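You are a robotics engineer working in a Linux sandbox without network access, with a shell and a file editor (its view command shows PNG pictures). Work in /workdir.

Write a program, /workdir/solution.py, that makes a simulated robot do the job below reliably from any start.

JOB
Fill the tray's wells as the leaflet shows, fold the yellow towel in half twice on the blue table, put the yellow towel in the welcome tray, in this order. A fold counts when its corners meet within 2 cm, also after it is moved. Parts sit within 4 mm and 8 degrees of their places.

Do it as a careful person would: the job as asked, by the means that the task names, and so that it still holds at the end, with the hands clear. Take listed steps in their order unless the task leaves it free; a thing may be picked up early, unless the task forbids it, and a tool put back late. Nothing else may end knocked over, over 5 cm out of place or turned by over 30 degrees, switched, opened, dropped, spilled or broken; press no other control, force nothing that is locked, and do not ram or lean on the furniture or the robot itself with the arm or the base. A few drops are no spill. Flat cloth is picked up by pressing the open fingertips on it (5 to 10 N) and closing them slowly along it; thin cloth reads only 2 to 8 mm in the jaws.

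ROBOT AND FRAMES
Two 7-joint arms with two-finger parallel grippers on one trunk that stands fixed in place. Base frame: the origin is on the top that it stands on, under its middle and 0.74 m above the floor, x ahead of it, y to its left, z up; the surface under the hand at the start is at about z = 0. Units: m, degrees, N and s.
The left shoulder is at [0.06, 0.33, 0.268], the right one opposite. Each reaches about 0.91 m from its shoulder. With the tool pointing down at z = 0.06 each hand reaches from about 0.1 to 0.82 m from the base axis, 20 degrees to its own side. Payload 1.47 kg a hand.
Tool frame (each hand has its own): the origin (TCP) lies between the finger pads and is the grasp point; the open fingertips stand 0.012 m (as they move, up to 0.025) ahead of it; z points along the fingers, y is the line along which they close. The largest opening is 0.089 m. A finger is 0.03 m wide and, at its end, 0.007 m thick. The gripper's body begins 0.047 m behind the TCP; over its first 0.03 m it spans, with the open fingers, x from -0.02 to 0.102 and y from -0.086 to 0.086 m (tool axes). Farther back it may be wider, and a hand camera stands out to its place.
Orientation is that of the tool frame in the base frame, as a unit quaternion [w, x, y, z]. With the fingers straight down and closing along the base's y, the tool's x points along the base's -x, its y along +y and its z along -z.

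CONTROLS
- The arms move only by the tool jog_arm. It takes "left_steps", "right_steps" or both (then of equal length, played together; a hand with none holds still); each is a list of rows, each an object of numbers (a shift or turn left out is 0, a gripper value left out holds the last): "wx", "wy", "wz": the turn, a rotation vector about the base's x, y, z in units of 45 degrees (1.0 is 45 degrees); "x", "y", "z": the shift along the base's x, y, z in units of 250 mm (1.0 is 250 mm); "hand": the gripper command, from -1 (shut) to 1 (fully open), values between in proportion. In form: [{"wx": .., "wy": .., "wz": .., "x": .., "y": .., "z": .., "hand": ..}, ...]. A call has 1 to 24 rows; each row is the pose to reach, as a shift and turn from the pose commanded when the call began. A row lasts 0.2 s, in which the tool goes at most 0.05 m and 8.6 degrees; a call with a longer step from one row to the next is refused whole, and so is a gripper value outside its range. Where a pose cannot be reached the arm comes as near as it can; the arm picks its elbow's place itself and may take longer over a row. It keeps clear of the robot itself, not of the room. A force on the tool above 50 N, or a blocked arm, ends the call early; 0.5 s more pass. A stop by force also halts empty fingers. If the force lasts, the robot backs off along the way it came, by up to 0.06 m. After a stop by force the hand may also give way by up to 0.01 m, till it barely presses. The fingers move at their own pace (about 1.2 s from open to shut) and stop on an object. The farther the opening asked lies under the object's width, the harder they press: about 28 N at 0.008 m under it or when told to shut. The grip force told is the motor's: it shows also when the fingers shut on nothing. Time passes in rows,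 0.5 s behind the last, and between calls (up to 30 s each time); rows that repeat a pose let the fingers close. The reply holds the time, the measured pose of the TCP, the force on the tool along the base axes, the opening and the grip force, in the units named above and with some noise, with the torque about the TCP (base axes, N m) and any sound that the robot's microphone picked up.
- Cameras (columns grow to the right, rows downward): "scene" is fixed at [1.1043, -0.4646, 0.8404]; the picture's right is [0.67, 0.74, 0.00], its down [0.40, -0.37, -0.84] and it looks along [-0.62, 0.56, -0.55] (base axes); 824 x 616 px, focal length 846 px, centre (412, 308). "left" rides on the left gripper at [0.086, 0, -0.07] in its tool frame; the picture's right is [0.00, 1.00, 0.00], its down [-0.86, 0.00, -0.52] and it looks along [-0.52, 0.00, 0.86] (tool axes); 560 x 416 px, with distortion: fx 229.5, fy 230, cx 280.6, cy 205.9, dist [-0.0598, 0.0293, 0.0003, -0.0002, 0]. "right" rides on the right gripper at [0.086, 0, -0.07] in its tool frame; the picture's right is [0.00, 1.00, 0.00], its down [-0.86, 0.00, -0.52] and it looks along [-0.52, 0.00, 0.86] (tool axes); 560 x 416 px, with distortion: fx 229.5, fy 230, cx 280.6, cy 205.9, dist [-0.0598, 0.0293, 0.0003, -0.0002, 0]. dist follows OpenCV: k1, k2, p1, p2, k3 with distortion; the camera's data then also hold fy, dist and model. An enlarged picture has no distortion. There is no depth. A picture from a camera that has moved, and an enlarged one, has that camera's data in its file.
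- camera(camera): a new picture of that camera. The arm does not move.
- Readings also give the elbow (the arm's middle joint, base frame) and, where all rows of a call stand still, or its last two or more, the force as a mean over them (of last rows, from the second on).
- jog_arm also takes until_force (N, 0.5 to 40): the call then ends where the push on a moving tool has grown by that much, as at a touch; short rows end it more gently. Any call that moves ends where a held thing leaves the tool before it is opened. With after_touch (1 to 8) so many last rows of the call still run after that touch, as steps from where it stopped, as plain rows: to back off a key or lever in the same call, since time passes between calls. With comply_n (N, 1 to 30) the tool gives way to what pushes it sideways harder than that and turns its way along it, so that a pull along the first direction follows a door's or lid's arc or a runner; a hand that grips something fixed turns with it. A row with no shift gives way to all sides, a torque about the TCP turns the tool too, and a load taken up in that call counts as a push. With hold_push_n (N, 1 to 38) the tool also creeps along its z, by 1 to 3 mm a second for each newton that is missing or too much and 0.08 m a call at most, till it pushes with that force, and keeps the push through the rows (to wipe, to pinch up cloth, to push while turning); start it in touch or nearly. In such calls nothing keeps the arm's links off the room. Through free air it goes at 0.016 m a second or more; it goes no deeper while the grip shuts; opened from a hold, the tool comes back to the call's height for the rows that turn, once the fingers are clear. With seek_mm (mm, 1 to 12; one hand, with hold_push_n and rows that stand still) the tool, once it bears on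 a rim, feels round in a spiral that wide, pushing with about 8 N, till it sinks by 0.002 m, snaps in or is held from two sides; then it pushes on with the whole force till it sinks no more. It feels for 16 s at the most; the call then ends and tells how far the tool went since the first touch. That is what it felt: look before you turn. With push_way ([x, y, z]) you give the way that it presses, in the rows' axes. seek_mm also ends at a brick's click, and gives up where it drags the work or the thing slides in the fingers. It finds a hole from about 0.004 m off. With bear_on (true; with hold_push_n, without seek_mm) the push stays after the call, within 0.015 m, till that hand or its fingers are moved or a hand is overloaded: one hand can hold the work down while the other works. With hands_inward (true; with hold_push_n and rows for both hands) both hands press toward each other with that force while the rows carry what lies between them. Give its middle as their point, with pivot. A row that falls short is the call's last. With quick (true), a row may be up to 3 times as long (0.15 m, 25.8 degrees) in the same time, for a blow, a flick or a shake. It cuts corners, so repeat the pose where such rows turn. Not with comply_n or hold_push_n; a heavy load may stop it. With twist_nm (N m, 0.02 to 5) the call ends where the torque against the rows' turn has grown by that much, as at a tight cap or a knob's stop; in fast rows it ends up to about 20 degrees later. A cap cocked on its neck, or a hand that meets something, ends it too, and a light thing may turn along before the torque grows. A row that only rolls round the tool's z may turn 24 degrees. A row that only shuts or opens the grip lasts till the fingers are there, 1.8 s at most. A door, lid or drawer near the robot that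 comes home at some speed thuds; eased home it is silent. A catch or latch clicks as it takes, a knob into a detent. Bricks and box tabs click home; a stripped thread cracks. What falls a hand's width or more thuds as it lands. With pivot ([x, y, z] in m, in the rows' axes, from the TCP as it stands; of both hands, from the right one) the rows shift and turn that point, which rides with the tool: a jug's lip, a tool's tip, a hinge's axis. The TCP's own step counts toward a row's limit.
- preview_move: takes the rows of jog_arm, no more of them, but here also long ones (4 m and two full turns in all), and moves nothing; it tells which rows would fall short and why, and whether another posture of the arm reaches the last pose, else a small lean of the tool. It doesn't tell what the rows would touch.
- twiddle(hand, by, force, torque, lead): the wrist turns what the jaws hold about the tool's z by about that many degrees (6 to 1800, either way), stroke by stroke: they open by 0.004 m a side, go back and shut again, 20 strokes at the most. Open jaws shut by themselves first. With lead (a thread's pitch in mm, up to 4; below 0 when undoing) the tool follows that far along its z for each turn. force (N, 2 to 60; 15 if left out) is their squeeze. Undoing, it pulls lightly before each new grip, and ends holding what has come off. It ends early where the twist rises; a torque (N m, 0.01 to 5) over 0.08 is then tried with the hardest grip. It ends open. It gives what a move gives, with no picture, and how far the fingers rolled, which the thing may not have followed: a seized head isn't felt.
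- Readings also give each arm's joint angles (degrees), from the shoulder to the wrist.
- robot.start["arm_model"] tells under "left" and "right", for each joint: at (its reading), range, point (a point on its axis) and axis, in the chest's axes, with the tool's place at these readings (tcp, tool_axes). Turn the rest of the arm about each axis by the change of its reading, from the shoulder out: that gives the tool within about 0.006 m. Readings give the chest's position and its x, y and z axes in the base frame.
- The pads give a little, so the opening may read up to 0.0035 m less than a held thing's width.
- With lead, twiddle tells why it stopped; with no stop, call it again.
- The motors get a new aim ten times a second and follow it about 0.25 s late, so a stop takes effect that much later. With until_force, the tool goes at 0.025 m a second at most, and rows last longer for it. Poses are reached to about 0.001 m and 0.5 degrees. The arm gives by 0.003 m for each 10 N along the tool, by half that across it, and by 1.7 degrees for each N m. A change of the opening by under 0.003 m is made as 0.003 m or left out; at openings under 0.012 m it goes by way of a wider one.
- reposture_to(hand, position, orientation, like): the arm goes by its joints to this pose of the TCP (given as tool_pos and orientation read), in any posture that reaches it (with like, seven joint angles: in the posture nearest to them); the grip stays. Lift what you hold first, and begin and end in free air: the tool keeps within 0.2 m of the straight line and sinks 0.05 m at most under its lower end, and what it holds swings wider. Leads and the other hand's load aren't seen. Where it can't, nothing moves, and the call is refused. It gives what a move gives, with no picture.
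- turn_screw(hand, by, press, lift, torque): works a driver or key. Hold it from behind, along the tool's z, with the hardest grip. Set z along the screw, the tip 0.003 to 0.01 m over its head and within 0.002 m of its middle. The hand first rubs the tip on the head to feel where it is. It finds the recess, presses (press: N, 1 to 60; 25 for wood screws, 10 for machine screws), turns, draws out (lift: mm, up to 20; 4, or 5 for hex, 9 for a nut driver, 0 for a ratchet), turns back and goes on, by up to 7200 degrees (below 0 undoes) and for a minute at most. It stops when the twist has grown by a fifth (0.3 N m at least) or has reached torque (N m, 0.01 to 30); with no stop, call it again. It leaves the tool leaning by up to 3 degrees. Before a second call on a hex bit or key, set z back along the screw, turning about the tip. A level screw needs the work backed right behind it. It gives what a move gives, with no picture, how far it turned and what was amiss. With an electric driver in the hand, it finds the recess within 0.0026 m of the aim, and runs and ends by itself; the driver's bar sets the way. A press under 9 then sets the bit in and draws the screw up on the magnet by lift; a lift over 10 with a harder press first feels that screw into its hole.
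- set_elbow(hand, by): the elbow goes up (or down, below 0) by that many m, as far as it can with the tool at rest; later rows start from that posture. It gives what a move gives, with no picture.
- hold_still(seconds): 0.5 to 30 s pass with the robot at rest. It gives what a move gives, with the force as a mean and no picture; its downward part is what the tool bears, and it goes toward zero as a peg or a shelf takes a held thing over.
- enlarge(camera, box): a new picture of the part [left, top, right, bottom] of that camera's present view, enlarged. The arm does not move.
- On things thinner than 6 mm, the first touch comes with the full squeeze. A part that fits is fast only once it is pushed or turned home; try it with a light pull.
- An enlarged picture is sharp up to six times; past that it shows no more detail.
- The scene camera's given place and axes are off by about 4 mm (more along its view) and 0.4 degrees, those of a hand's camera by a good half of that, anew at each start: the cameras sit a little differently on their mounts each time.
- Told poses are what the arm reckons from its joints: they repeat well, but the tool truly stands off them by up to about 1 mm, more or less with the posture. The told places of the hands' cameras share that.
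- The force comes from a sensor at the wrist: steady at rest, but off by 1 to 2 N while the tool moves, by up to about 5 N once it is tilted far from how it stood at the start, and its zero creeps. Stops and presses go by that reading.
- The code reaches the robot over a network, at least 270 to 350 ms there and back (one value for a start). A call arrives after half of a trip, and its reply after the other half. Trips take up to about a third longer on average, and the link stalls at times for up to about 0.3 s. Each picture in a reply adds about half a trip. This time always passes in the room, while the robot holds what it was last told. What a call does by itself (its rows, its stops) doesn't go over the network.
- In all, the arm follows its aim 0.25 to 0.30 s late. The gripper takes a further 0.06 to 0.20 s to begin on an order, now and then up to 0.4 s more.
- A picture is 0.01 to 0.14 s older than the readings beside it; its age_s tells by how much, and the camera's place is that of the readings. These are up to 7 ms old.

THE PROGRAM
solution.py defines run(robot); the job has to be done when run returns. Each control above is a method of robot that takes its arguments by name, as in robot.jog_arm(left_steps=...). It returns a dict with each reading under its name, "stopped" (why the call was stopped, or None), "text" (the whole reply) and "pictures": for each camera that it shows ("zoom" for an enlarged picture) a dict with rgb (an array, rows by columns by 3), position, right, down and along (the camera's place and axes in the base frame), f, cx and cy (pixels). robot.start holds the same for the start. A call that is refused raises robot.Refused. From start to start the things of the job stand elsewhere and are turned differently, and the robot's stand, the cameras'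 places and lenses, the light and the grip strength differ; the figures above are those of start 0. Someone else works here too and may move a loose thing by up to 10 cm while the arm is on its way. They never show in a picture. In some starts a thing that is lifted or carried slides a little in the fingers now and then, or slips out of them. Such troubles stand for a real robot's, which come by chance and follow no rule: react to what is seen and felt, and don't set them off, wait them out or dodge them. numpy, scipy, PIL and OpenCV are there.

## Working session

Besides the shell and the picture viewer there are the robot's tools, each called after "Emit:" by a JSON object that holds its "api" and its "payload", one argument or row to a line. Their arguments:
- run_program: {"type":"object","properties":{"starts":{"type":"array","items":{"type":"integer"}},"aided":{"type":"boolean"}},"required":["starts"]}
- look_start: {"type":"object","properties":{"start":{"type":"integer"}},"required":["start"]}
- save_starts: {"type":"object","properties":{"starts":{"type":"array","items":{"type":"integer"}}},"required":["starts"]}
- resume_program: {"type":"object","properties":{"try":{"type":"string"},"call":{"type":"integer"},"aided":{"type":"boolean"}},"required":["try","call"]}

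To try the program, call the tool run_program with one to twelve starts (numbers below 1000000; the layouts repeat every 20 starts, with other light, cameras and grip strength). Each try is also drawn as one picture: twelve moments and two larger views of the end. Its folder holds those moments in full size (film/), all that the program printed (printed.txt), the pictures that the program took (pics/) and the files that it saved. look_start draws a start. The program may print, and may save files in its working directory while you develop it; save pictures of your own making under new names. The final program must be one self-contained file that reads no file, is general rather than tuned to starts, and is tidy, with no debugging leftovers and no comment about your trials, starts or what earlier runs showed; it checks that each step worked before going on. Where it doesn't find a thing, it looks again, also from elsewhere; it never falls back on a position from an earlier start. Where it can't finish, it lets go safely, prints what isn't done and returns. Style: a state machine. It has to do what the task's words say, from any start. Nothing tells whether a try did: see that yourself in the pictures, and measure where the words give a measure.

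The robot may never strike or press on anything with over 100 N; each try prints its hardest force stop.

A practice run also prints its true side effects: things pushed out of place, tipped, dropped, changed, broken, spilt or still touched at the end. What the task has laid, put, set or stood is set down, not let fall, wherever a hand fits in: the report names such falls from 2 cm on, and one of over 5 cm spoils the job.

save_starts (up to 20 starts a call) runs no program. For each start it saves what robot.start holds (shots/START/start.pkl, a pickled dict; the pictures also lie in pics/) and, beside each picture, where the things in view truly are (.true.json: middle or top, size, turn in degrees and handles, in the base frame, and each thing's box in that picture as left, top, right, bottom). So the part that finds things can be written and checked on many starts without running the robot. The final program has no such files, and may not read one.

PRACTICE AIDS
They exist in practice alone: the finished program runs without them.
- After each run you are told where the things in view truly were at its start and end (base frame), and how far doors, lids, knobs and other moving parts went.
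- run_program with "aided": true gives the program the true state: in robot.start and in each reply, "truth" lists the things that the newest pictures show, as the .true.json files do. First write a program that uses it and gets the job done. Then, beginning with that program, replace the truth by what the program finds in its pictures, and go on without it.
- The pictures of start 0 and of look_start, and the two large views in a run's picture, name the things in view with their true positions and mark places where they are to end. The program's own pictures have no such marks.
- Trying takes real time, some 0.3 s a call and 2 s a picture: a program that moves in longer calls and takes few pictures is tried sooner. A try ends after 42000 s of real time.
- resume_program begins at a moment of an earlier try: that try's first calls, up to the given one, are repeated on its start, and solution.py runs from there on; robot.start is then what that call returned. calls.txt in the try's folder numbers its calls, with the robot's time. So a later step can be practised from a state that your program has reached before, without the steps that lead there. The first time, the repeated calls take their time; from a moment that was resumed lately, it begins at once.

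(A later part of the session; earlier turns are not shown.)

```bash
cd /workdir/dev; cat p3c_find.py; cat go.py dbg.py x22.py x25.py x17.py x21.py; cat queue.txt
```

```text
from p3b_fit import *
#<
# ----------------------------------------------------------------------------
# Finding the parts and the tray
# ----------------------------------------------------------------------------

def colour_scores(part, views, middles, turns):
    """How well the pictures show the part at each of many poses; 1 is best."""
    skin = middles[:, None] + (part.skin - part.middle) @ turns.transpose(0, 2, 1)
    normals = part.normals @ turns.transpose(0, 2, 1)
    own = part.pieces[0][1]
    total, seen = np.zeros(len(middles)), np.full(len(middles), 0.15)
    for view in views:
        toward = view.position - middles
        facing = (normals @ (toward / np.linalg.norm(toward, axis=1, keepdims=True))[..., None])[..., 0]
        pixels = view.project(skin)
        visible = view.sees(skin) * (1 - view.read(view.colour("black"), pixels))
        weights = np.maximum(facing, 0.0)
        weights /= weights.sum(1, keepdims=True)
        fits = np.zeros(facing.shape)
        for paint in set(part.paints):
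            these = [p == paint for p in part.paints]
            fits[:, these] = view.read(view.colour(*paint), pixels[:, these])
        rim = np.abs(facing) < 0.4
        halo = (view.sample(view.colour(own), skin + 0.011 * normals) * rim).sum(1) / np.maximum(rim.sum(1), 1)
        share = (weights * visible).sum(1)
        total += (weights * visible * fits).sum(1) - 0.8 * halo * share
        seen += share
    return total / seen


def climb(score, middle, R, slack, rounds=5, count=160):
    """Improves a pose by trying random changes that get smaller; slack is in mm and degrees."""
    random, best = np.random.default_rng(0), -np.inf
    for k in range(rounds):
        changes = random.normal(size=(count, 6)) * slack * 0.65 ** k
        changes[0] = 0.0
        middles, turns = middle + changes[:, :3] / 1000, turn(changes[:, 3:]) @ R
        scores = score(middles, turns)
        middle, R, best = middles[scores.argmax()], turns[scores.argmax()], scores.max()
    return best, middle, R


def rests(part, fallen):
    """The ways in which a part can rest on a level top, as (orientation, height of its middle)."""
    ways = [([0, 0, 0], part.height / 2, 360 if part.is_round else 15, 180)]
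    if fallen:
        ways += [([0, 90, 0], part.half[0], 20, 360), ([0, 180, 0], part.height / 2, 360 if part.is_round else 15, 180)]
        ways += [] if part.is_round else [([90, 0, 0], part.half[1], 20, 360)]
    return [(turn([0, 0, yaw]) @ turn(tip), height) for tip, height, step, span in ways for yaw in range(0, span, step)]


def refine_part(part, views, pose, free=False, reaches=(5, 3, 2, 1.5)):
    slack = [6, 6, 4, 6, 6, 6] if free else [6, 6, 0.3, 0.1, 0.1, 0.1 if part.is_round and is_upright(pose) else 8]
    return fit_outline(views, part_sketch(part), pose, slack, reaches, pivot=placed(pose, part.middle))


def settle_part(part, views, pose, free=False):
    """The best of the outline fits that start at the pose and a little beside it."""
    away = unit(at(pose.p - views[0].position, 0.0))
    shifts = [by * away for by in (0.0, 0.005, -0.005, -0.01)] + [by * np.cross(UP, away) for by in (0.004, -0.004)]
    fits = [refine_part(part, views, Pose(pose.p + shift, pose.R), free) for shift in shifts]
    return max(fits, key=lambda fit: fit[1])[0]


def part_merit(part, views, pose):
    """How surely the part is at this pose, by colours and edges; above 0.3 it is there."""
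    colours = colour_scores(part, views, placed(pose, [part.middle]), pose.R[None])[0]
    edges = fit_outline(views, part_sketch(part), pose, [0.01] * 6, (2,))[1]
    return max(colours, 0.0) * (0.35 + edges)


def find_part(part, views, spots, fallen=False):
    """The likeliest pose of a part over these spots of the table, and its merit."""
    def score(middles, turns):
        return colour_scores(part, views, middles, turns)

    hints = [cv2.dilate(view.colour(part.pieces[-1][1] if part.name == "lotion" else part.pieces[0][1]), disc(12))
             for view in views]
    trials = []
    for R, height in rests(part, fallen):
        for lift in (0.0, 0.025) if fallen else (0.0,):
            middles = spots + (height + lift) * UP
            hinted = [view.sees(middles) * view.sample(hint, middles) for view, hint in zip(views, hints)]
            middles = middles[np.max(hinted, 0) > 0.7]
            if len(middles):
                scores = score(middles, np.tile(R, (len(middles), 1, 1)))
                trials += [(scores[k], middles[k], R, lift) for k in np.argsort(-scores)[:12]]
    trials.sort(key=lambda trial: -trial[0])
    tried, found = [], [(None, 0.0)]
    for _, middle, R, lift in trials:
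        if len(tried) >= (7 if fallen else 3):
            break
        if any(np.linalg.norm(middle - m) < 0.02 and R[:, 2] @ S[:, 2] > 0.8 and abs(R[2, 1] - S[2, 1]) < 0.5
               for m, S in tried):
            continue
        tried.append((middle, R))
        for free in ([True] if lift else [False, True] if fallen else [False]):
            _, centre, S = climb(score, middle, R, np.array([6, 6, 8, 12, 12, 12] if free else [5, 5, 0, 0, 0, 10]))
            pose = settle_part(part, views, Pose(centre - S @ part.middle, S), free)
            if placed(pose, part.points)[:, 2].min() > -0.006:
                found.append((pose, part_merit(part, views, pose) * (0.85 if free else 1.0)))
    return max(found, key=lambda entry: entry[1])


def level_search(view, image, points, weights, around, shifts, yaws):
    """The level pose near `around` at which the weighted points see the most in the image."""
    moves = np.array([[x, y, 0.0] for x in shifts[0] for y in shifts[1]])
    best = (-np.inf, around)
    for yaw in yaws:
        pose = Pose(around.p, turn([0.0, 0.0, yaw]) @ around.R)
        spots = placed(pose, points) + moves[:, None]
        scores = (view.sample(image, spots) * view.sees(spots)) @ weights / np.abs(weights).sum()
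        scores -= 0.05 * np.linalg.norm(moves, axis=1) + 1e-4 * abs(yaw)
        if scores.max() > best[0]:
            best = (scores.max(), Pose(pose.p + moves[scores.argmax()], pose.R))
    return best


def steps(reach, step):
    return np.arange(-reach, reach + step / 2, step)


def tray_by_outline(view, around, reach, yaws):
    """The tray's pose within a few mm, from where the oak ends."""
    oak = (2 * view.colour("oak") - 1) * (1 - view.colour("black", "yellow"))
    along = np.linspace(-0.93, 0.93, 12)
    square = np.array([way for t in along for way in ([1, t], [-1, t], [t, 1], [t, -1])])
    weights = np.repeat([1.0, -1.0], len(square))
    pose = around
    for gap, shifts, turns in ((0.014, (steps(reach[0], 0.012), steps(reach[1], 0.012)), yaws),
                               (0.005, (steps(0.015, 0.003),) * 2, steps(4, 1.0))):
        flat = np.vstack([square * (TRAY_HALF - gap), square * (TRAY_HALF + gap)])
        score, pose = level_search(view, oak, np.hstack([flat, np.full((len(flat), 1), 0.024)]), weights, pose, shifts, turns)
    return score, pose


def tray_by_wells(view, around, empty, in_the_way, reach):
    """The tray's pose from the rims of the empty wells, and the share of them that is seen there."""
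    sketch = wells_sketch(empty, in_the_way)
    rim = sketch(view, around)[0][::3]
    if len(rim) < 6:
        return around, 0.0
    centres = np.array([at(part.well, WELL_TOP) for part in empty])
    outward = rim - centres[np.linalg.norm(rim[:, None] - centres, axis=2).argmin(1)]
    outward *= 0.0025 / np.linalg.norm(outward, axis=1, keepdims=True)
    pivot = rim.mean(0)
    shifted = compose(around, standing(pivot, 0.0))
    _, shifted = level_search(view, view.shades.mean(2), np.vstack([rim + outward, rim - outward]) - pivot,
                              np.repeat([1.0, -1.0], len(rim)), shifted, (steps(reach, 0.0015),) * 2, steps(200 * reach, 1.0))
    guess = compose(shifted, standing(-pivot, 0.0))
    return fit_outline([view], sketch, guess, [3, 3, 0.8, 0.15, 0.15, 1], (2, 1, 1), pivot=shifted.p, dark_inside=True)


def find_tray(view, empty, in_the_way=(), last=None):
    """The tray's pose, or None. Without a last pose its empty wells tell which way it faces."""
    if last is None:
        score, rough = tray_by_outline(view, standing([0.27, 0.62, 0.0], 0.0), (0.15, 0.26), steps(45, 3.0))
        guesses = [compose(rough, standing(np.zeros(3), 90.0 * k)) for k in range(4)]
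    else:
        score, rough = tray_by_outline(view, last, (0.12, 0.12), steps(24, 3.0))
        guesses = [rough]
    if not empty:
        return rough if score > 0.3 else None
    pose, support = max((tray_by_wells(view, guess, empty, in_the_way, 0.015) for guess in guesses), key=lambda fit: fit[1])
    return pose if support > 0.55 else None


def part_in_hand(part, view, tool, hold, felt=False):
    """The pose of a held part, which may have slid or swung between the pads, or None.

    With `felt`, a touch has just told how far down it hangs.
    """
    downs = (0.0,) if felt else (0.0, 0.004, -0.004, 0.008, 0.012, -0.008, 0.016)
    trials = [(ahead, down, 0) for ahead in (0.0, 0.003, -0.003) for down in downs]
    trials += [(0.0, down, swing) for swing in (6, -6, 14, -14, 22, -22) for down in downs[:4]]
    best, best_support = None, 0.56
    for count, (ahead, down, swing) in enumerate(trials):
        moved = Pose(tool.p + tool.R @ [ahead, 0.0, 0.0] - down * UP, tool.R @ turn([0.0, swing, 0.0]))
        slack = [2.5, 1.0, 0.7 if felt else 4, 0.6, 5 if swing else 0.6, 0.3]
        pose, support = fit_outline([view], part_sketch(part), compose(moved, inverse(hold)), slack, (3, 2, 1, 1),
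                                    axes=downward(heading(tool.R[:, 1]) + 90.0), pivot=tool.p)
        support -= 2 * abs(down) + 0.08 * bool(swing)
        if support > best_support:
            best, best_support = pose, support
        if best_support > 0.7 and count >= 3 * len(downs) - 1:
            break
    return best


def well_shows(part, view, tray):
    """What the picture shows in the part's well: "part", "nothing", or None if it does not tell."""
    def outside_well(view, pose):
        points, normals = part_sketch(part)(view, pose)
        shown = (points[:, 2] > WELL_TOP) & (view.sample(view.colour("black"), placed(pose, points)) < 0.5)
        return points[shown], normals[shown]

    trays = [Pose(tray.p + 0.003 * at(way, 0.0), tray.R) for way in ([0, 0], [1, 0], [-1, 0], [0, 1], [0, -1])]
    outline = max(fit_outline([view], outside_well, seat(part, pose), [2, 2, 0.5, 0.5, 0.5, 1], (3, 2, 1))[1] for pose in trays)
    rim = max(fit_outline([view], wells_sketch([part]), pose, [2, 2, 0.5, 0.15, 0.15, 0.3], (3, 2, 1), dark_inside=True)[1]
              for pose in trays)
    return "part" if outline > max(0.62, rim + 0.1) else "nothing" if rim > max(0.65, outline + 0.15) else None
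"""dev driver"""
import os,pickle,traceback,time
from p7_towel import *
import p7_towel
from dbg import Spy
def start_no(): return int(os.getcwd().split('start')[-1].split('/')[0])
def cstr(s):
    t=s.thing('towel'); C=np.array(t['own_corners'])*1000
    D=np.linalg.norm(C[:,None,:2]-C[:,:2],axis=2)
    if D.max()<60: return 'SPREAD %.0f '%D.max()+' '.join('%d,%d,%d'%tuple(c) for c in (C-[*C[C[:,2].argmin(),:2],0])[np.argsort(C[:,2])])
    if max(D[0,3],D[1,2])<60: return 'strip '+' '.join('%d,%d,%d'%tuple(c) for c in C)
    return 'o%.2f'%t['lies_open']
def drive(s,job,state,stop=(),limit=200,quiet=(State.CHOOSE,),seconds=5400):
    trail=[]; rec=0
    try:
        for _ in range(limit):
            if state is State.DONE or state in stop or time.time()-s.t0>seconds: break
            n0=s.n; s.log('#',state.name,s.n); s.corner_zoom=state in(State.CHECK_STRIP,State.CHECK_PACKET,State.STOW); nxt=job.step(state)
            c=job.parts.carry
            if job.stage is job.parts:
                if state not in quiet: trail.append(state.name[:3].lower()+(':'+c.part.name[:3]+c.hand[0] if state is State.TAKE else ''))
            else:
                if trail: print(' '.join(trail)); trail=[]
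                if state in(State.VIEW_TOWEL,State.CHECK_STRIP,State.CHECK_PACKET,State.CHECK_STOWED):
                    try: print(f"{s.n} {state.name[:1]+state.name[6:9]} {cstr(s)} >{nxt.name[:4]}")
                    except StopIteration: print(n0,state.name,'>',nxt.name)
            rec=rec+1 if nxt is State.RECOVER and state is State.RECOVER else 0
            if rec>3: break
            state=nxt
    except GiveUp as e: print('GIVEUP',e)
    except Exception: print(traceback.format_exc()[-900:])
    if trail: print(' '.join(trail))
    print('end',state.name,'call',s.n,'t',round(s.last['t']),'real',round(time.time()-s.t0))
def resumed(robot):
    s=Spy(robot); n=start_no()
    st=pickle.load(open(f'/workdir/starts/{n}.pkl','rb')); job=Job(s,st)
    s.camera(camera='scene'); t=s.thing('oak'); job.scene.tray=standing(at(t['centre'],0),t['yaw']); job.scene.seated=list(PARTS); job.stage=job.towel
    return s,job
def fresh(robot):
    os.makedirs('/workdir/starts',exist_ok=True); pickle.dump(dict(robot.start),open(f'/workdir/starts/{start_no()}.pkl','wb'))
    s=Spy(robot); return s,Job(s,robot.start)
import time, numpy as np, pickle, json, os
class Spy:
    """dev wrapper: logs every call to log.txt, keeps truth"""
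    def __init__(s,robot):
        s._r=robot; s.start=robot.start; s.Refused=robot.Refused; s.t0=time.time(); s.f=open('log.txt','w'); s.truth={}; s.n=0; s.last=robot.start; s._tr(robot.start); s.lastpic=None
    def _tr(s,r):
        for t in r.get('truth') or []: s.truth[t['name']]=t
    def thing(s,n): return next(t for k,t in s.truth.items() if n in k)
    def log(s,*a): print(*a,file=s.f,flush=True)
    def __getattr__(s,name):
        def f(**k):
            s.n+=1
            d={a:(len(v) if a.endswith('steps') else v) for a,v in k.items() if a not in('like','orientation','position')}
            try: r=getattr(s._r,name)(**k)
            except s.Refused as e: s.log(s.n,name,d,'REFUSED',e); raise
            s._tr(r); x=''
            if 'left_tool_pos' in r:
                s.last=r
                for h in ('left','right'):
                    if h+'_steps' in k or k.get('hand')==h: x+=f" |{h[0]} {r[h+'_tool_pos']} o={r[h+'_opening']} F={r[h+'_ft_force']} e={r[h+'_elbow'][0]:.2f}"
            ex=[l[:150] for l in r['text'].split('\n') if any(w in l for w in ['reach','sound','heard','short','stopped','first touch','hardest'])]
            s.log(f"{s.n} t={s.last['t']:.0f}/{time.time()-s.t0:.0f}",name,d,x,*ex)
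            if r.get('pictures') and r.get('truth'):
                import glob
                fs=sorted(glob.glob('pics/*.png'))
                if fs: json.dump(r['truth'],open(fs[-1].replace('.png','.true.json'),'w'))
            if s.corner_zoom and name=='camera' and k['camera']!='scene': s.zoom_corner(k['camera'],r)
            if s.watch and name=='jog_arm': s.zoom(s.last[s.watch+'_tool_pos'])
            return r
        return f
    corner_zoom=False
    def zoom_corner(s,cam,r):
        from p2_view import View
        try: C=np.array(s.thing('towel')['own_corners'])
        except StopIteration: return
        v=View(r['pictures'][cam]); d=np.linalg.norm(C-v.position,axis=1); p=C[d<d.min()+0.05].mean(0)
        if d.min()<0.26 and v.sees(p,30):
            c=np.clip(v.project(p),[72,54],[488,362]); s.enlarge(camera=cam,box=[int(c[0]-72),int(c[1]-54),int(c[0]+72),int(c[1]+54)])
    watch=None; scene=None; half=0.15
    def zoom(s,p,half=None):
        from p2_view import View
        if s.scene is None: s.scene=View(s.camera(camera='scene')['pictures']['scene'])
        v=s.scene; p=np.array(p)-[0,0,0.03]; c=v.project(p); h=(half or s.half)*v.focal[0]/np.linalg.norm(p-v.position)
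        c=np.clip(c,[h*4/3,h],[824-h*4/3,616-h])
        s.enlarge(camera='scene',box=[int(c[0]-h*4/3),int(c[1]-h),int(c[0]+h*4/3),int(c[1]+h)])
        try: s.log('[C',(np.array(s.thing('towel')['own_corners'])*1000).round().astype(int).tolist())
        except StopIteration: pass
    def towel(s,m='',cam='scene',show=True):
        s.camera(camera=cam); t=s.thing('towel'); C=np.array(t['own_corners'])
        msg=f"[{s.last['t']:.0f}/{time.time()-s.t0:.0f}] {m} C={(C*1000).round().astype(int).tolist()} open={t['lies_open']} top={t['top_z']} o={s.last['left_opening']},{s.last['right_opening']}"
        s.log(msg)
        if show: print(msg,flush=True)
        return C
from go import *
def run(robot):
    s,job=fresh(robot); drive(s,job,State.SURVEY)
from go import *
from x24 import nxt_params
def offs(s):
    C=np.array(s.thing('towel')['own_corners'])*1000; D=np.linalg.norm(C[:,None,:2]-C[:,:2],axis=2)
    return 'D%.0f '%D.max()+' '.join('%d,%d,%d'%tuple(c) for c in (C-[*C[:,:2].mean(0),0]).round())
def cycle(s,job,packet,S=0.1,opening=0.085,closed=0.024,step=0.0,off=0.028,lean=0.0,end=1,back=None,push=8,look=1,depth=0.0015,land=((0.0,0.04,0),),force=3):
    T=job.towel; body=job.body; cl=T.cloth; along=packet.along*end; ahead=forward_of(along)
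    def Z(m):
        s.zoom(np.array(s.last['left_tool_pos'])-[0,0,0.0],0.11); print(m,s.last['left_opening'],[tuple(c) for c in ((np.array(s.thing('towel')['own_corners'])-s.last['left_tool_pos'])*1000).round().astype(int).tolist()])
    tip=packet.middle+packet.length/2*along+off*ahead
    pinch=Pinch(tip-S*along,-along,downward(heading(ahead)),opening,closed,step); hang=packet.length-S
    body.move({'left':pinch_path(pinch)[0]},opening)
    tip=T.close_up('left',tip,0.012).edge_toward(tip,along); pinch=pinch._replace(anchor=tip-S*along); print('before',offs(s))
    body.move({'left':pinch_pose(pinch,opening,0.03)}); cl.touch({'left':pinch},5)
    rows=1+round(opening/0.012); cl.stroke({'left':pinch},[1.0,*np.linspace(1.0,0.0,rows),0.0,0.0],hold_push_n=push)
    P=lambda b,z,l:{'left':pinch_pose(pinch._replace(anchor=pinch.anchor-b*along),closed,z,l)}
    cl.follow([P(0.02,0.08,0.4*lean),P(0.6*hang,hang,lean),P(0.9*hang,hang+0.06,lean)])
    Z('hang')
    cl.follow([P(hang-0.01,hang+0.02,lean),P(hang-0.05,hang-0.02,lean),P(0.35*hang,0.6*hang,0.6*lean)]+[P(*a) for a in land])
    if look: Z('laid')
    laid=pinch._replace(opening=back or min(S,opening)); cl.touch({'left':laid},force); cl.stroke({'left':laid},np.linspace(0,1,7),depth=depth); cl.rise(['left'],0.09*UP)
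    s.zoom(np.array(s.last['left_tool_pos'])-[0,0,0.06],0.11); print('after',offs(s),round(time.time()-s.t0))
def run(robot):
    k=nxt_params(); s,job=resumed(robot); T=job.towel
    C=np.array(s.thing('towel')['own_corners'])[:,:2].mean(0)
    T.packet=Rectangle(C-[0.08,0.125],np.array([0.,1.]),0.257,0.165,1.0)
    for _ in range(k.pop('n',1)):
        T.measure_packet(job.scene.look_from('left',lookout(T.packet.middle[1]+0.03,T.packet.middle[0]+0.02,0.22)),0.012)
        cycle(s,job,T.packet,**k)
from go import *
def run(robot):
    s,job=resumed(robot); drive(s,job,State.VIEW_TOWEL,limit=24)
from go import *
def run(robot):
    s,job=resumed(robot); T=job.towel
    C=np.array(s.thing('towel')['own_corners'])[:,:2]; T.ends={'left':C[C[:,1].argmax()],'right':C[C[:,1].argmin()]}; T.folds=1
    job.body.side_by_side=True
    drive(s,job,State.CHECK_STRIP,stop=(State.STOW,State.VIEW_TOWEL))
    s.watch='left'
    drive(s,job,State.STOW,stop=(State.VIEW_TOWEL,))
```

```bash
cd /workdir/dev; cat p2_view.py; cat p3_things.py; cat mock.py t45.py t49.py t48.py
```

```text
from p1_motion import *
#<
# ----------------------------------------------------------------------------
# Pictures
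# ----------------------------------------------------------------------------

TABLE_FRONT = 0.51
CAMERA_IN_TOOL = np.array([0.086, 0.0, -0.07])


class Grid:
    """A raster on a level plane: columns along u, rows along v (u turned left)."""

    def __init__(self, middle, size, cell, angle=0.0):
        self.cell = cell
        self.axes = np.array([direction(angle), direction(angle + 90.0)])
        self.shape = (int(size[1] / cell) + 1, int(size[0] / cell) + 1)
        self.origin = np.asarray(middle, float)[:2] - (np.array(self.shape[::-1]) - 1) * cell / 2 @ self.axes

    def to_xy(self, cells):
        return self.origin + np.asarray(cells, float) * self.cell @ self.axes

    def to_cell(self, xy):
        return (np.asarray(xy, float)[..., :2] - self.origin) @ self.axes.T / self.cell

    def points(self, z):
        xy = self.to_xy(np.stack(np.meshgrid(np.arange(self.shape[1]), np.arange(self.shape[0])), -1))
        return np.dstack([xy, np.full(self.shape, z)])

    def read(self, raster, xy):
        cells = self.to_cell(xy)
        return ndimage.map_coordinates(raster.astype(np.float32), [cells[..., 1], cells[..., 0]], order=1)


class View:
    """A picture with its camera. Colours are told relative to the table's blue."""

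    def __init__(self, picture, mount=None, usual_table_colour=(108.0, 131.0, 151.0)):
        self.told_position = np.array(picture["position"], float)
        told = np.array([picture["right"], picture["down"], picture["along"]], float)
        self.told_axes = Rotation.from_matrix(told).as_matrix()
        self.focal = np.array([picture["f"], picture.get("fy", picture["f"])])
        self.centre = np.array([picture["cx"], picture["cy"]])
        self.dist = picture.get("dist")
        self.remount(np.zeros(6) if mount is None else mount)
        self.rgb = cv2.GaussianBlur(picture["rgb"].astype(np.float32), (0, 0), 0.7) + 4.0
        self.size = np.array(self.rgb.shape[1::-1])
        self.table_colour = self.find_table_colour(usual_table_colour)
        self.shades = (self.rgb / self.table_colour.mean()).astype(np.float32)
        red, green, blue = np.moveaxis(np.log(self.rgb / self.table_colour), 2, 0)
        # warmth, greenness and lightness; all three are 0 on the table
        self.tones = np.dstack([red - blue, green - (red + blue) / 2, (red + green + blue) / 3]).astype(np.float32)
        self.likeness = {}

    def colour(self, *names):
        """For each pixel, how well it fits any of these colours."""
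        if names not in self.likeness:
            self.likeness[names] = np.max([COLOURS[name](*np.moveaxis(self.tones, 2, 0)) for name in names], 0)
        return self.likeness[names]

    def remount(self, mount):
        """Corrects the told camera place by a shift (m) and a turn (degrees) in its own axes."""
        self.position = self.told_position + mount[:3] @ self.told_axes
        self.axes = turn(mount[3:]) @ self.told_axes

    def find_table_colour(self, usual):
        spots = Grid((0.25, 0.25), (0.5, 1.2), 0.008).points(0.0).reshape(-1, 3)
        colours = self.sample(self.rgb, spots[self.sees(spots)])
        colours = colours[(colours[:, 2] > 1.1 * colours[:, 0]) & (colours[:, 2] > 50)]
        return np.median(colours, 0) if len(colours) > 20 else np.array(usual)

    def project(self, points):
        local = (np.asarray(points, float) - self.position) @ self.axes.T
        plane = local[..., :2] / np.maximum(local[..., 2:], 1e-3)
        if self.dist is not None:
            k1, k2, p1, p2, k3 = self.dist
            x, y = plane[..., 0], plane[..., 1]
            r = np.minimum(x * x + y * y, 4.0)
            plane = np.stack([x * k + 2 * p1 * x * y + p2 * (r + 2 * x * x),
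                              y * k + p1 * (r + 2 * y * y) + 2 * p2 * x * y], -1)
        return plane * self.focal + self.centre - 0.5

    def rays(self, pixels):
        plane = (np.asarray(pixels, float) + 0.5 - self.centre) / self.focal
        if self.dist is not None:
            plane = cv2.undistortPoints(plane.reshape(-1, 1, 2), np.eye(3), np.array(self.dist, float)).reshape(plane.shape)
        return np.concatenate([plane, np.ones(plane.shape[:-1] + (1,))], -1) @ self.axes

    def on_level(self, pixels, z):
        rays = self.rays(pixels)
        return self.position + rays * ((z - self.position[2]) / np.minimum(rays[..., 2:], -1e-3))

    def sees(self, points, border=2):
        pixels = self.project(points)
        ahead = (np.asarray(points) - self.position) @ self.axes[2] > 0.02
        return ahead & np.all((pixels >= border) & (pixels <= self.size - 1 - border), -1)

    @staticmethod
    def read(image, pixels):
        flat = np.clip(pixels, -1e4, 1e4).astype(np.float32).reshape(-1, 2)
        padded = np.zeros((-(-max(len(flat), 1) // 1024) * 1024, 2), np.float32)
        padded[:len(flat)] = flat
        values = cv2.remap(image, padded.reshape(-1, 1024, 2), None, cv2.INTER_LINEAR, borderMode=cv2.BORDER_REPLICATE)
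        return values.reshape(len(padded), -1)[:len(flat)].reshape(pixels.shape[:-1] + image.shape[2:])

    def sample(self, image, points):
        return self.read(image, self.project(points))


def ramp(values, zero, one):
    return np.clip((values - zero) / (one - zero), 0.0, 1.0)


def band(values, low, high, soft):
    return ramp(values, low - soft, low) * ramp(values, high + soft, high)


# How well a pixel's warmth w, greenness g and lightness l fit each colour, from 0 to 1.
COLOURS = {
    "blue": lambda w, g, l: ramp(w, 0.3, 0.2) * band(g - 0.3 * np.minimum(w, 0) + 0.05 * np.maximum(l, 0), 0.052, 0.2, 0.025),
    "hollow": lambda w, g, l: COLOURS["blue"](w, g, l) * ramp(l, 0.2, -0.1),
    "green": lambda w, g, l: ramp(g, 0.18, 0.27) * ramp(w, 0.75, 0.6),
    "orange": lambda w, g, l: ramp(w, 1.15, 1.35) * ramp(g, 0.18, 0.11),
    "pink": lambda w, g, l: ramp(g, -0.075, -0.115) * band(w, 0.38, 0.68, 0.12),
    "brown": lambda w, g, l: ramp(g, 0.0, -0.04) * band(w, 0.85, 1.3, 0.2) * ramp(l, 0.2, 0.0),
    "label": lambda w, g, l: band(g, -0.07, 0.03, 0.04) * band(w, 0.33, 0.6, 0.12),
    "white": lambda w, g, l: COLOURS["label"](w, g, l) * ramp(l, -0.5, 0.0),
    "oak": lambda w, g, l: band(w, 0.75, 1.6, 0.15) * band(g, -0.01, 0.11, 0.04),
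    "yellow": lambda w, g, l: ramp(w, 0.6, 0.8) * ramp(g - 0.07 * w, 0.04, 0.08),
    "stripe": lambda w, g, l: band(w, 0.27, 0.7, 0.08) * band(g, -0.06, 0.2, 0.03) * ramp(l, -0.45, -0.25),
    "black": lambda w, g, l: ramp(l, -0.8, -1.0) * band(w, 0.1, 0.7, 0.1),
}


def disc(radius):
    return cv2.getStructuringElement(cv2.MORPH_ELLIPSE, (2 * int(radius) + 1,) * 2)


def largest_blob(mask):
    count, labels, stats, _ = cv2.connectedComponentsWithStats(mask.astype(np.uint8))
    if count < 2:
        return np.zeros(mask.shape, bool)
    return labels == 1 + np.argmax(stats[1:, cv2.CC_STAT_AREA])
from p2_view import *
#<
# ----------------------------------------------------------------------------
# The parts and the tray
# ----------------------------------------------------------------------------

TRAY_HALF = np.array([0.15, 0.16])
TRAY_RIM, WELL_TOP, TRAY_FLOOR = 0.034, 0.030, 0.006
WELL_ROW = -0.104            # the wells' x in the tray's frame
BED_MIDDLE = 0.038           # the x of the towel's compartment


def lathe(profile):
    """Points of a body turned about z, from its (radius, z) profile in mm."""
    circle = direction(np.arange(0.0, 360.0, 7.5)).T
    return np.array([[*(radius * c), z] for radius, z in profile for c in circle]) / 1000


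def bottle(radius, shoulder, neck, top, colour, cap_colour):
    """A bottle's body and cap, from its measures in mm."""
    body = [(radius, 0.0), (radius, shoulder), (0.7 * radius + 2.9, 0.4 * shoulder + 0.6 * neck), (9.6, neck)]
    return [(lathe(body), colour), (lathe([(9.1, neck), (9.1, top - 0.7), (8.4, top)]), cap_colour)]


def rounded_box(size, radius):
    """Points of a box with rounded edges that stands on z = 0, from its size in mm."""
    ways = np.array([unit(way) for way in itertools.product((0, 1, 2), repeat=3) if any(way)])
    corner = np.array(size) / 2 - radius + radius * ways
    points = np.vstack([corner * signs for signs in itertools.product((-1, 1), repeat=3)])
    return (points + [0, 0, size[2] / 2]) / 1000


class Part:
    """A part's shape (convex pieces with their colours) and its well. Its origin is under its foot."""

    def __init__(self, name, pieces, grip_height, well_y, well_half, step):
        self.name, self.pieces, self.grip_height = name, pieces, grip_height
        self.well, self.well_half = np.array([WELL_ROW, well_y]), np.array(well_half)
        self.step = step         # it looks alike when turned by multiples of this angle
        self.points = np.vstack([points for points, _ in pieces])
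        self.half = self.points.max(0)[:2]
        self.height = self.points[:, 2].max()
        self.is_round = step < 90
        self.middle = self.height / 2 * UP
        self.skin, self.normals, self.paints = self.sample_skin()

    def sample_skin(self):
        """Points all over the surface, their normals and the colours that each may have."""
        ways = Rotation.random(90, random_state=1).apply(UP) * [*self.half, self.height / 2]
        faces = ConvexHull(self.points).equations
        along = ways @ faces[:, :3].T
        reach = np.where(along > 1e-9, -(faces[:, 3] + faces[:, :3] @ self.middle) / np.maximum(along, 1e-9), np.inf)
        skin, normals = self.middle + 0.9 * reach.min(1)[:, None] * ways, faces[reach.argmin(1), :3]
        (body, colour), (_, top_colour) = self.pieces[0], self.pieces[-1]
        paints = []
        for point, normal in zip(skin, normals):
            level = point[2] / body[:, 2].max()
            if level > 1 or normal[2] > 0.9:
                paints.append((top_colour,))
                point[:2] *= 0.75 if level > 1 else 1.0
            elif len(self.pieces) == 1 and abs(normal[1]) > 0.9 and level > 0.42 and abs(point[0]) < 0.018:
                paints.append(("label",))
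            else:
                paints.append((colour, "label") if top_colour in ("white", "brown") and level > 0.35 else (colour,))
        return skin, normals, paints

    def width(self, across):
        return float(np.ptp(self.points @ across))

    def pillars(self, pose):
        """Upright cylinders that cover the part at this pose."""
        radius, spare = self.half[1], self.half[0] - self.half[1]
        spots = placed(pose, [[x, 0.0, z] for x in {-spare, 0.0, spare} for z in np.linspace(0.1, 0.9, 4) * self.height])
        top = placed(pose, self.points)[:, 2].max()
        return np.array([[x, y, radius + 0.001, top] for x, y, _ in spots])


# In the leaflet's order.
PARTS = [
    Part("tumbler", [(lathe([(27.4, 0), (28.1, 84.6)]), "blue"), (lathe([(25.7, 84.7)]), "hollow")],
         0.062, 0.1156, (0.0285, 0.0285), 15),
    Part("shampoo", bottle(15.4, 53.4, 61.0, 77.2, "green", "white"), 0.054, 0.0487, (0.0165, 0.0165), 15),
    Part("gel", bottle(14.1, 60.6, 67.8, 84.2, "orange", "white"), 0.056, -0.0043, (0.0152, 0.0152), 15),
    Part("lotion", bottle(13.1, 67.5, 74.6, 91.2, "white", "brown"), 0.060, -0.0553, (0.014, 0.014), 15),
    Part("soap", [(rounded_box((48.4, 18.9, 61.3), 2.8), "pink")], 0.055, -0.1099, (0.0256, 0.0106), 180),
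]


def seat(part, tray, spin=0.0):
    """The part's pose in its well."""
    return compose(tray, standing(at(part.well, TRAY_FLOOR), spin))


def is_upright(pose):
    return pose.R[2, 2] > 0.95
"""kinematic mock robot with synthetic pictures of a flat rectangle"""
from t31 import *
class Mock:
    class Refused(Exception): pass
    def __init__(s,n):
        s.start=pickle.load(open(f'/workdir/shots/{n}/start.pkl','rb')); s.state={k:v for k,v in s.start.items() if k!='pictures'}
        s.b=Body(s); s.q={h:s.b.joints(h) for h in HANDS}; s.o=dict.fromkeys(HANDS,0.089); s.rect=None; s.tray=tray_of(n); s.log=[]; s.minz=[]; s.held=0.006; s.sync()
    def pose(s,h):
        _,_,p,R=s.b.arms[h].forward(s.q[h][None]); return Pose(p[0],R[0])
    def sync(s,stopped=None):
        for h in HANDS:
            P=s.pose(h); x,y,z,w=Rotation.from_matrix(P.R).as_quat()
            s.state={**s.state,h+'_tool_pos':P.p.tolist(),h+'_orientation':[w,x,y,z],h+'_joint angles':s.q[h].tolist(),h+'_opening':max(s.o[h],s.held),'stopped':stopped,'text':'','pictures':{}}
        return s.state
    def jog_arm(s,**k):
        stopped=None
        for h in HANDS:
            rows=k.get(h+'_steps')
            if not rows: continue
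            if len(rows)>24: raise s.Refused('rows')
            P=last=s.pose(h)
            for r in rows:
                T=Pose(P.p+0.25*np.array([r.get(c,0) for c in 'xyz']),turn(45*np.array([r.get('w'+c,0) for c in 'xyz']))@P.R)
                if np.linalg.norm(T.p-last.p)>0.05 or np.linalg.norm(turn_between(T.R,last.R))>8.6: raise s.Refused('step')
                last=T
                if 'until_force' in k and (T.p[2]<0.03 or T.p[1]*SIDE[h]>0.2 and T.p[2]>0.3): stopped='as was asked'; break
                s.q[h]=s.b.arms[h].solve(s.q[h][None],T,3)[0][0]
                if 'hand' in r: s.o[h]=(r['hand']+1)/2*0.089
        s.log.append('j'); return s.sync(stopped)
    def preview_move(s,**k): return {'text':'ok'}
    def hold_still(s,**k): return s.sync()
    def reposture_to(s,hand,position,orientation,like):
        q=np.linspace(s.q[hand],like,17); s.minz.append(round(float(s.b.arms[hand].forward(q)[2][:,2].min()),2)); s.q[hand]=np.array(like); s.log.append('R'); return s.sync()
    def camera(s,camera):
        pic=dict(s.start['pictures'][camera]); P=s.pose(camera); A=np.array([[0,1,0],[-0.857,0,-0.515],[-0.515,0,0.857]])@P.R.T
        pic.update(position=placed(P,CAMERA_IN_TOOL),right=A[0],down=A[1],along=A[2]); v=View(pic)
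        px=np.stack(np.meshgrid(np.arange(560),np.arange(416)),-1); im=np.zeros((416,560,3),np.uint8); im[:]=(108,131,151)
        w=v.on_level(px,0.024); l=(w-s.tray.p)@s.tray.R; im[(np.abs(l[...,:2])<TRAY_HALF).all(-1)]=(150,110,65)
        if s.rect:
            pose,half,z=s.rect; l=(v.on_level(px,z)-pose.p)@pose.R; im[(np.abs(l[...,:2])<half).all(-1)]=(220,190,60)
        return {**s.sync(),'pictures':{camera:{**pic,'rgb':im}}}
def mock(n):
    m=Mock(n); job=Job(m,m.start); job.body.state=m.state; job.scene.tray=m.tray; job.scene.seated=list(PARTS); job.stage=job.towel
    for h in HANDS: job.scene.mounts[h]=np.zeros(6)
    return m,job
from mock import *
import sys,io,contextlib
import p7_towel
p7_towel.TUNE.update(eval('dict(%s)'%sys.argv[1]))
for n in (eval(sys.argv[2]) if len(sys.argv)>2 else range(20)):
    m,job=mock(n); T=job.towel; c=T.centre; out=[]
    m.rect=(standing([0.375,c,0],90),np.array([0.25,0.078]),0.006); st=State.CHECK_STRIP; buf=io.StringIO()
    with contextlib.redirect_stdout(buf):
      for k in range(8):
        m.log=[]; nxt=job.step(st); out.append(st.name[:9]+':'+''.join(m.log).replace('j',''))
        if st is State.SECOND_FOLD and nxt is State.CHECK_PACKET: m.rect=(standing([0.375,c+0.125,0],90),np.array([0.129,0.082]),0.012)
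        st=nxt
        if st in(State.DONE,State.VIEW_TOWEL): break
    print(n,(m.tray.p[:2]*100).round().astype(int),round(heading(m.tray.R[:,0])),' '.join(out[1:]),st.name,m.minz,[l for l in buf.getvalue().split('\n') if l[:4].isupper()])
from t48 import *
rng=np.random.default_rng(1)
def vis(view,pose):
    along=np.linspace(-0.93,0.93,12); sq=np.array([way for t in along for way in ([1,t],[-1,t],[t,1],[t,-1])])
    P=placed(pose,np.hstack([sq*TRAY_HALF,np.full((len(sq),1),0.024)]))
    return (view.sees(P)*(1-view.sample(view.colour("black","yellow"),P))).reshape(12,4).mean(0)
for run,ss in (('037',(0,2,4,7,10,13)),('039',(13,))):
  for s in ss:
    for st,fs in pics_by_state(run,s):
        if st in('STOW','CHECK_STOWED'):
            for f in [f for f in fs if 'left' in f][(st=='STOW'):][:2]:
                v=view_of(f,mounts_for(s)); T=tpose(f,'oak') or tray_of(s); out=[]
                for k in range(4):
                    last=standing(T.p+at((k>0)*0.09*direction(rng.uniform(0,360)),0),heading(T.R[:,0])+(k>0)*rng.uniform(-10,10))
                    sc,p=tray_by_outline(v,last,(0.12,0.12),steps(24,3.0)); out.append(f"{sc:.2f}/{vis(v,p).mean():.2f} {1000*apart(p,T):.0f}mm {wrap(heading(p.R[:,0])-heading(T.R[:,0])):.0f}")
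                print(s,st,os.path.basename(f),vis(v,T).round(1),' | '.join(out))
from t44 import *
from t31 import tray_of
def pics_by_state(run,s):
    d=f'/workdir/runs/{run}_start{s}'; fs=sorted([f for f in glob.glob(d+'/pics/*.png') if not os.path.basename(f).startswith('000')],key=lambda f:int(os.path.basename(f).split('_')[0])); k=-1; out=[]
    for l in open(d+'/log.txt'):
        w=l.split()
        if w[0]=='#': out.append((w[1],[]))
        if len(w)>2 and w[2] in('camera','enlarge') and 'REFUSED' not in l:
            k+=1
            if out and k<len(fs): out[-1][1].append(fs[k])
    return out
if __name__=='__main__':
  ims=[]
  for s in eval(sys.argv[2]):
    for st,fs in pics_by_state(sys.argv[1],s):
        if st=='FIRST_FOLD' and len(fs)>=4:
            fl,fr=fs[-2:]; C=np.array(thing(fr,'towel')['own_corners']); lo=C[np.argsort(C[:,2])[:2]]; lo=lo[np.argsort(-lo[:,1])]
            o=Outline([view_of(fl,mounts_for(s)),view_of(fr)],Grid((0.45,lo[:,1].mean()),(0.18,0.66),0.001),0.003)
            L,R=o.corner_near(lo[0,:2],0.07),o.corner_near(lo[1,:2],0.07); P=o.points[o.between(R,L)][4:-4]
            res=P[:,0]-np.polyval(np.polyfit(P[:,1],P[:,0],2),P[:,1])
            print(s,(lo*1000).round().astype(int).tolist(),(L.p*1000).round(),(R.p*1000).round(),round(L.quality,2),round(R.quality,2),'res %.1f'%(1000*np.abs(res).max()),'bend %.0f'%np.abs(o.bends[o.between(R,L)][12:-12]).max(),o.real[o.between(R,L)].mean().round(2), 'contrast',np.percentile(o.grid.read(o.contrast,P[10:-10,None]-np.array([[d,0] for d in np.arange(0.012,0.06,0.004)])),[50,95]).round(1))
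```

```bash
cd /workdir/dev; cat p4_plan.py; cat dat.py t47.py t44.py; ls ../runs | tail -30 | tr '\n' ' '
```

```text
from p3c_find import *
#<
# ----------------------------------------------------------------------------
# Planning how a part is taken and set down
# ----------------------------------------------------------------------------

CLEAR_HEIGHT = 0.115         # what is higher than this passes over all parts
SPARE_OPENING = 0.022

# hold: the tool's pose in the part's frame; width: the part's in the jaws; goal: the pose where it is set down;
# direct: whether the arm can keep one posture all the way
Carry = namedtuple("Carry", "part hand hold width goal into_well direct")


def finger_balls(opening):
    levels = [(tip_reach(opening) - 0.006, 0.004, 0.006), (0.002, 0.006, 0.007), (-0.016, 0.01, 0.01), (-0.036, 0.02, 0.014)]
    return np.array([[x * (0.015 - radius), side * (opening / 2 + out), z, radius]
                     for z, out, radius in levels for side in (-1, 1) for x in (-1, 1)])


def hand_room(tool, opening, pillars):
    """The least gap between the hand and the pillars or the furniture."""
    balls = np.vstack([finger_balls(opening), HAND_BALLS])
    points = placed(tool, balls[:, :3])
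    gaps = np.minimum(pillar_gaps(points, pillars), furniture_gaps(points + 0.012 * UP))
    return float((gaps - balls[:, 3]).min())


def open_for(width):
    return min(width + SPARE_OPENING, 0.085)


def over(tool, lowest):
    """The tool raised so far that a point now at the height `lowest` is clear of all parts."""
    return raised(tool, CLEAR_HEIGHT - lowest)


def tip_height(tool):
    return placed(tool, [[-0.015, 0.0, 0.025], [0.015, 0.0, 0.025]])[:, 2].min()


def pick_path(tool):
    hover = over(tool, tip_height(tool))
    return [hover] + polyline([hover, tool, over(tool, 0.0)])


def set_path(tool):
    hover = over(tool, 0.0)
    return [hover] + line(hover, tool)


def holds(part, pose, hand, pillars):
    """Ways to take the part where it is, the best first, as (hold, width)."""
    lying = not is_upright(pose)
    floor = placed(pose, part.points)[:, 2].min()
    options = []
    for pitch in (55, -45, 45, 65, -35, 35) if lying else (0, -12, -24, 12, 24, 36, -36):
        for spin in np.arange(0.0, 360.0, min(part.step, 90)):
            hold = Pose((0.55 * part.height if lying else part.grip_height) * UP, downward(spin, pitch))
            tool = compose(pose, hold)
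            if abs(tool.R[2, 1]) > 0.13 or tool.R[2, 2] > -0.5:
                continue
            tool = raised(tool, max(0.0, floor + 0.002 - tip_height(tool)))
            width = part.width(hold.R[:, 1])
            room = hand_room(tool, open_for(width), pillars)
            wrist = abs(wrap(heading(tool.R[:, 1]) + 90.0 - azimuth(hand, tool.p)))
            if room > 0.0:
                merit = 4 * min(room, 0.014) - 1e-4 * wrist - 1e-3 * abs(abs(pitch) - 45 * lying) + 0.1 * width
                options.append((merit, compose(inverse(pose), tool), width))
    return [option[1:] for option in sorted(options, key=lambda option: -option[0])]


def well_goals(part, tray, hold, width, pillars):
    """Poses of the part in its well for this hold, those first that let the camera see the well."""
    if not -0.45 < hold.R[2, 0] < 0.25:
        return []
    options = []
    for spin in np.arange(0.0, 360.0, part.step):
        goal = seat(part, tray, spin)
        tool = compose(goal, hold)
        room = hand_room(tool, width + 0.012, pillars)
        aside = abs(wrap(heading(tool.R[:, 1]) + 90.0 - heading(-tray.R[:, 1])))
        if room > 0.002:
            options.append((4 * min(room, 0.012) - 2e-4 * aside, goal))
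    return [goal for _, goal in sorted(options, key=lambda option: -option[0])]


def table_goals(hold, hand, pillars):
    """Free places in the table's middle where the left hand can take a part well."""
    spots = Grid((0.31, -0.03), (0.2, 0.36), 0.02).points(0.0).reshape(-1, 3)
    room = np.minimum(pillar_gaps(spots, pillars), 0.085)
    goals = []
    for spot in spots[np.argsort(np.linalg.norm(spots - [0.33, 0.0, 0.0], axis=1) - 8 * room)[:4]]:
        for wrist in (0, 30, -30, 60, -60, 150, -150, 100, -100):
            goal = standing(spot, azimuth(hand, spot) + wrist - heading(hold.R[:, 1]) - 90.0)
            if hand_room(compose(goal, hold), 0.08, pillars) > 0.006:
                goals.append(goal)
    return goals


def carry_path(hand, take, put):
    lift, lower = pick_path(take), set_path(put)
    return lift + arc(hand, lift[-1], lower[0]) + lower[1:]


def plan_carry(body, part, pose, tray, pillars, shunned, spare, aside=False):
    """Straight into the well if the left hand can do that, else (or if told `aside`) to a better place on the table."""
    known = {}

    def can_set(hand, tool):
        key = (hand, *np.round(tool.p, 3), *np.round(tool.R.ravel(), 2))
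        if key not in known:
            known[key] = not shunned(hand, tool) and body.can_do(hand, set_path(tool), spare)
        return known[key]

    def options(hand, into_well):
        for hold, width in holds(part, pose, hand, pillars):
            tool = compose(pose, hold)
            goals = well_goals(part, tray, hold, width, pillars) if into_well else table_goals(hold, hand, pillars)
            if goals and not shunned(hand, tool) and body.can_do(hand, pick_path(tool), spare):
                feasible = (goal for goal in goals if can_set(hand, compose(goal, hold)))
                yield from (Carry(part, hand, hold, width, goal, into_well, False) for goal in itertools.islice(feasible, 3))

    ways = [(hand, False) for hand in sorted(HANDS, key=lambda hand: abs(np.linalg.norm(pose.p[:2] - SHOULDER[hand]) - 0.45))]
    if is_upright(pose) and not aside:
        ways.insert(0, ("left", True))
    for hand, into_well in ways:
        if np.linalg.norm(pose.p[:2] - SHOULDER[hand]) > 0.8:
            continue
        first = None
        for carry in itertools.islice(options(hand, into_well), 24):
            if body.can_do(hand, carry_path(hand, compose(pose, carry.hold), compose(carry.goal, carry.hold)), spare):
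                return carry._replace(direct=True)
            first = first or carry
        if first:
            return first
    return None
from tl import *
import re
def notes(run='011',kind=None,name=None):
    out=[]
    for d in sorted(glob.glob(f'/workdir/runs/{run}_*'),key=lambda d:int(d.split('start')[1])):
        fs=[f for f in sorted(glob.glob(d+'/pics/*.png')) if not os.path.basename(f).startswith('000')]; k=-1
        for l in open(d+'/log.txt'):
            w=l.split()
            if len(w)>2 and w[2] in('camera','enlarge'): k+=1
            if w[0]=='#' and (kind is None or w[1]==kind) and (name is None or w[2]==name):
                if k<len(fs): out.append((int(d.split('start')[1]),w[1],w[2],fs[k]))
    return out
def tru(f):
    p=f.replace('.png','.true.json')
    return json.load(open(p)) if os.path.exists(p) else []
def thing(f,n): return next((t for t in tru(f) if n in t['name']),None)
from p3c_find import *
PN={p.name:p for p in PARTS}
def tpose(f,n):
    t=thing(f,n)
    return None if t is None else standing(at(t['centre'],0 if n=='oak' else t['centre'][2]-PN[n].height/2),t['yaw'])
def view_of(f,mount=None):
    if 'zoom' in f:
        fs=sorted(glob.glob(os.path.dirname(f)+'/*.png')); return View(pic(f),mount,View(pic(fs[fs.index(f)-1])).table_colour)
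    return View(pic(f),mount)
def tool_of(v):
    A=np.array([[0,1,0],[-0.857,0,-0.515],[-0.515,0,0.857]]); R=v.told_axes.T@Rotation.from_matrix(A).as_matrix(); return Pose(v.told_position-R@CAMERA_IN_TOOL,R)
def draw(v,items,scale=3,box=None):
    im=np.clip(v.rgb,0,255).astype(np.uint8)[...,::-1]; P=[v.project(placed(pose,sk(v,pose)[0])) for sk,pose in items]
    if box is None:
        c=(P[0].min(0)+P[0].max(0))/2; h=int(187/scale); box=np.array([c[0]-h,c[1]-h,c[0]+h,c[1]+h]).round().astype(int)
    M=np.array([[scale,0,-box[0]*scale],[0,scale,-box[1]*scale]],float); im=cv2.warpAffine(np.ascontiguousarray(im),M,(int((box[2]-box[0])*scale),int((box[3]-box[1])*scale)),flags=cv2.INTER_CUBIC)
    for p,c in zip(P,[(0,0,255),(255,0,255),(0,255,255)]*3):
        for q in p: cv2.circle(im,tuple(((q-box[:2])*scale*8).round().astype(int).tolist()),6,c,-1,cv2.LINE_AA,3)
    return im
MO=pickle.load(open('/workdir/dev/mounts2.pkl','rb'))
S12=(0,2,4,5,6,8,9,10,11,12,14,17)
def cam_of(f): return 'left' if 'left' in os.path.basename(f) or 'zoom' in f else 'right' if 'right' in os.path.basename(f) else 'scene'
def mview(s,f): return view_of(f,MO.get((s,cam_of(f))))
def survey_files(s): return [x for x in sorted(glob.glob(f'/workdir/runs/011_start{s}/pics/*.png')) if '000' not in os.path.basename(x)][:4]
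from t44 import *
def load(run,s):
    for fl,fr in overviews(run,s):
        t=thing(fr,'towel') or thing(fl,'towel')
        yield os.path.basename(fl)[:-9],Outline([view_of(fl,mounts_for(s)),view_of(fr)]),np.array(t['own_corners']),t['lies_open']
def label(p,C):
    d=np.linalg.norm(C[:,:2]-p,axis=1); return str(d.argmin()) if d.min()<0.03 else '-'
if __name__=='__main__':
  for s in eval(sys.argv[2]):
    for n,o,C,op in load(sys.argv[1],s):
        r=[]
        for a,b in itertools.combinations(o.corners,2):
            span=np.linalg.norm(a.p-b.p)
            if abs(span-TOWEL_LENGTH)<0.06 and max(a.quality,b.quality)>0.25:
                e=o.edge_share(a.p,b.p); L=label(a.p,C)+label(b.p,C)
                if e>0.7 or L in('01','10','23','32'): r.append(f"{L} {span:.2f} e{e:.2f} q{a.quality:.1f},{b.quality:.1f}")
        print(s,n,op,f"A{o.area:.3f}",' '.join(f"{label(c.p,C)}:{c.quality:.1f}" for c in o.corners if c.quality>0.25),'|',' | '.join(r))
from t27 import *
from p7_towel import *
def overviews(run,s):
    d=f'/workdir/runs/{run}_start{s}'; fs=[f for f in sorted(glob.glob(d+'/pics/*.png')) if not os.path.basename(f).startswith('000')]; k=-1; out=[]; st=None
    for l in open(d+'/log.txt'):
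        w=l.split()
        if w[0]=='#': st=w[1]; cur=[]
        if len(w)>2 and w[2] in('camera','enlarge'):
            k+=1
            if w[2]=='camera' and st=='VIEW_TOWEL':
                cur.append(fs[k])
                if len(cur)==2: out.append(cur)
    return out
def top(fl,fr,s,size=(0.56,0.84),cell=0.002):
    g=Grid((0.31,0.03),size,cell); V=[view_of(fl,mounts_for(s)),view_of(fr)]
    a,b=topview(V[0],g,ticks=0),topview(V[1],g,ticks=0); Y=g.points(0)[...,1]; im=np.where((Y>0.0)[...,None],a,b).copy()
    o=Outline(V); t=thing(fr,'towel') or thing(fl,'towel')
    P=lambda p:tuple(int(round(c)) for c in g.to_cell(p))
    for c in o.corners: cv2.circle(im,P(c.p),4,(0,int(255*c.quality),0) if c.quality>0.25 else (0,0,0),1,cv2.LINE_AA)
    H=hanging_pairs(o)
    if H: cv2.line(im,P(H[0][0].p),P(H[0][1].p),(255,0,255),1,cv2.LINE_AA)
    im=np.ascontiguousarray(im.transpose(1,0,2))
    if t:
        for i,c in enumerate(t['own_corners']): cv2.putText(im,str(i),(P(c[:2])[1]-4,P(c[:2])[0]+5),0,0.5,(0,0,255),1,cv2.LINE_AA)
    cv2.putText(im,f"s{s} {os.path.basename(fl)[:3]} {t and t['lies_open']}",(3,14),0,0.45,(255,255,255),1,cv2.LINE_AA)
    return im
if __name__=='__main__':
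    ims=[]
    for a in sys.argv[2:]:
        s,sl=(a.split('/')+[':'])[:2]
        ims+=[top(*p,int(s)) for p in eval(f'overviews(sys.argv[1],int(s))[{sl}]')]
    show(ims,4)
030_start7 031_start1 032_start1 033_start1 034_start1 035_start1 036_start1 037_start0 037_start10 037_start12 037_start13 037_start2 037_start3 037_start4 037_start5 037_start6 037_start7 037_start8 037_start9 038_start0 038_start1 038_start2 038_start3 038_start4 038_start5 039_start13 040_start13 041_start13 042_start13 043_start13 
```

```bash
cd /workdir/dev; cat tl.py | head -40; python3 t44.py 037 0 2 4 13/:4 && ls -la ../view/
```

```text
from p2_view import *
import glob,json,os,pickle,sys
np.set_printoptions(precision=4,suppress=True,linewidth=160)
def pic(path):
    p=json.load(open(path.replace('.png','.json'))); p['rgb']=cv2.imread(path)[...,::-1].copy(); return p
def run_dir(r='last'): return sorted(glob.glob('/workdir/runs/*'))[-1] if r=='last' else sorted(glob.glob(f'/workdir/runs/{r}*'))[-1]
def pics(r,pat=''): return [f for f in sorted(glob.glob(run_dir(r)+'/pics/*.png')) if pat in os.path.basename(f)]
def topview(v,g,z=0.004,ticks=0.1):
    im=np.clip(v.sample(v.rgb,g.points(z)),0,255).astype(np.uint8)[...,::-1].copy()
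    if ticks:
        for x in np.arange(0,0.6,ticks):
            for y in np.arange(-0.5,1,ticks): cv2.drawMarker(im,tuple(int(round(c)) for c in g.to_cell([x,y])),(0,0,255) if abs(y)<1e-6 else (0,0,0),0,5)
    return im
def show(ims,cols,name='a',q=88):
    h=max(i.shape[0] for i in ims); w=max(i.shape[1] for i in ims)
    ims=[np.pad(i if i.ndim==3 else np.dstack([i]*3),((0,h-i.shape[0]),(0,w-i.shape[1]),(0,0))) for i in ims]
    while len(ims)%cols: ims.append(np.zeros_like(ims[0]))
    cv2.imwrite(f'/workdir/view/{name}.jpg',np.vstack([np.hstack(ims[i:i+cols]) for i in range(0,len(ims),cols)]),[1,q])
total 2052
drwxr-xr-x 2 agent agent   4096 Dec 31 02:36 .
drwxr-xr-x 9 agent agent   4096 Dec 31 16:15 ..
-rw-r--r-- 1 agent agent 456172 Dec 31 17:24 a.jpg
-rw-r--r-- 1 agent agent  15134 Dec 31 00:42 all.txt
-rw-r--r-- 1 agent agent 183761 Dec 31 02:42 b.jpg
-rw-r--r-- 1 agent agent 414225 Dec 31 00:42 m0.jpg
-rw-r--r-- 1 agent agent 430440 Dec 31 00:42 m1.jpg
-rw-r--r-- 1 agent agent 419165 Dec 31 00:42 m2.jpg
-rw-r--r-- 1 agent agent 157349 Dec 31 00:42 m3.jpg
```

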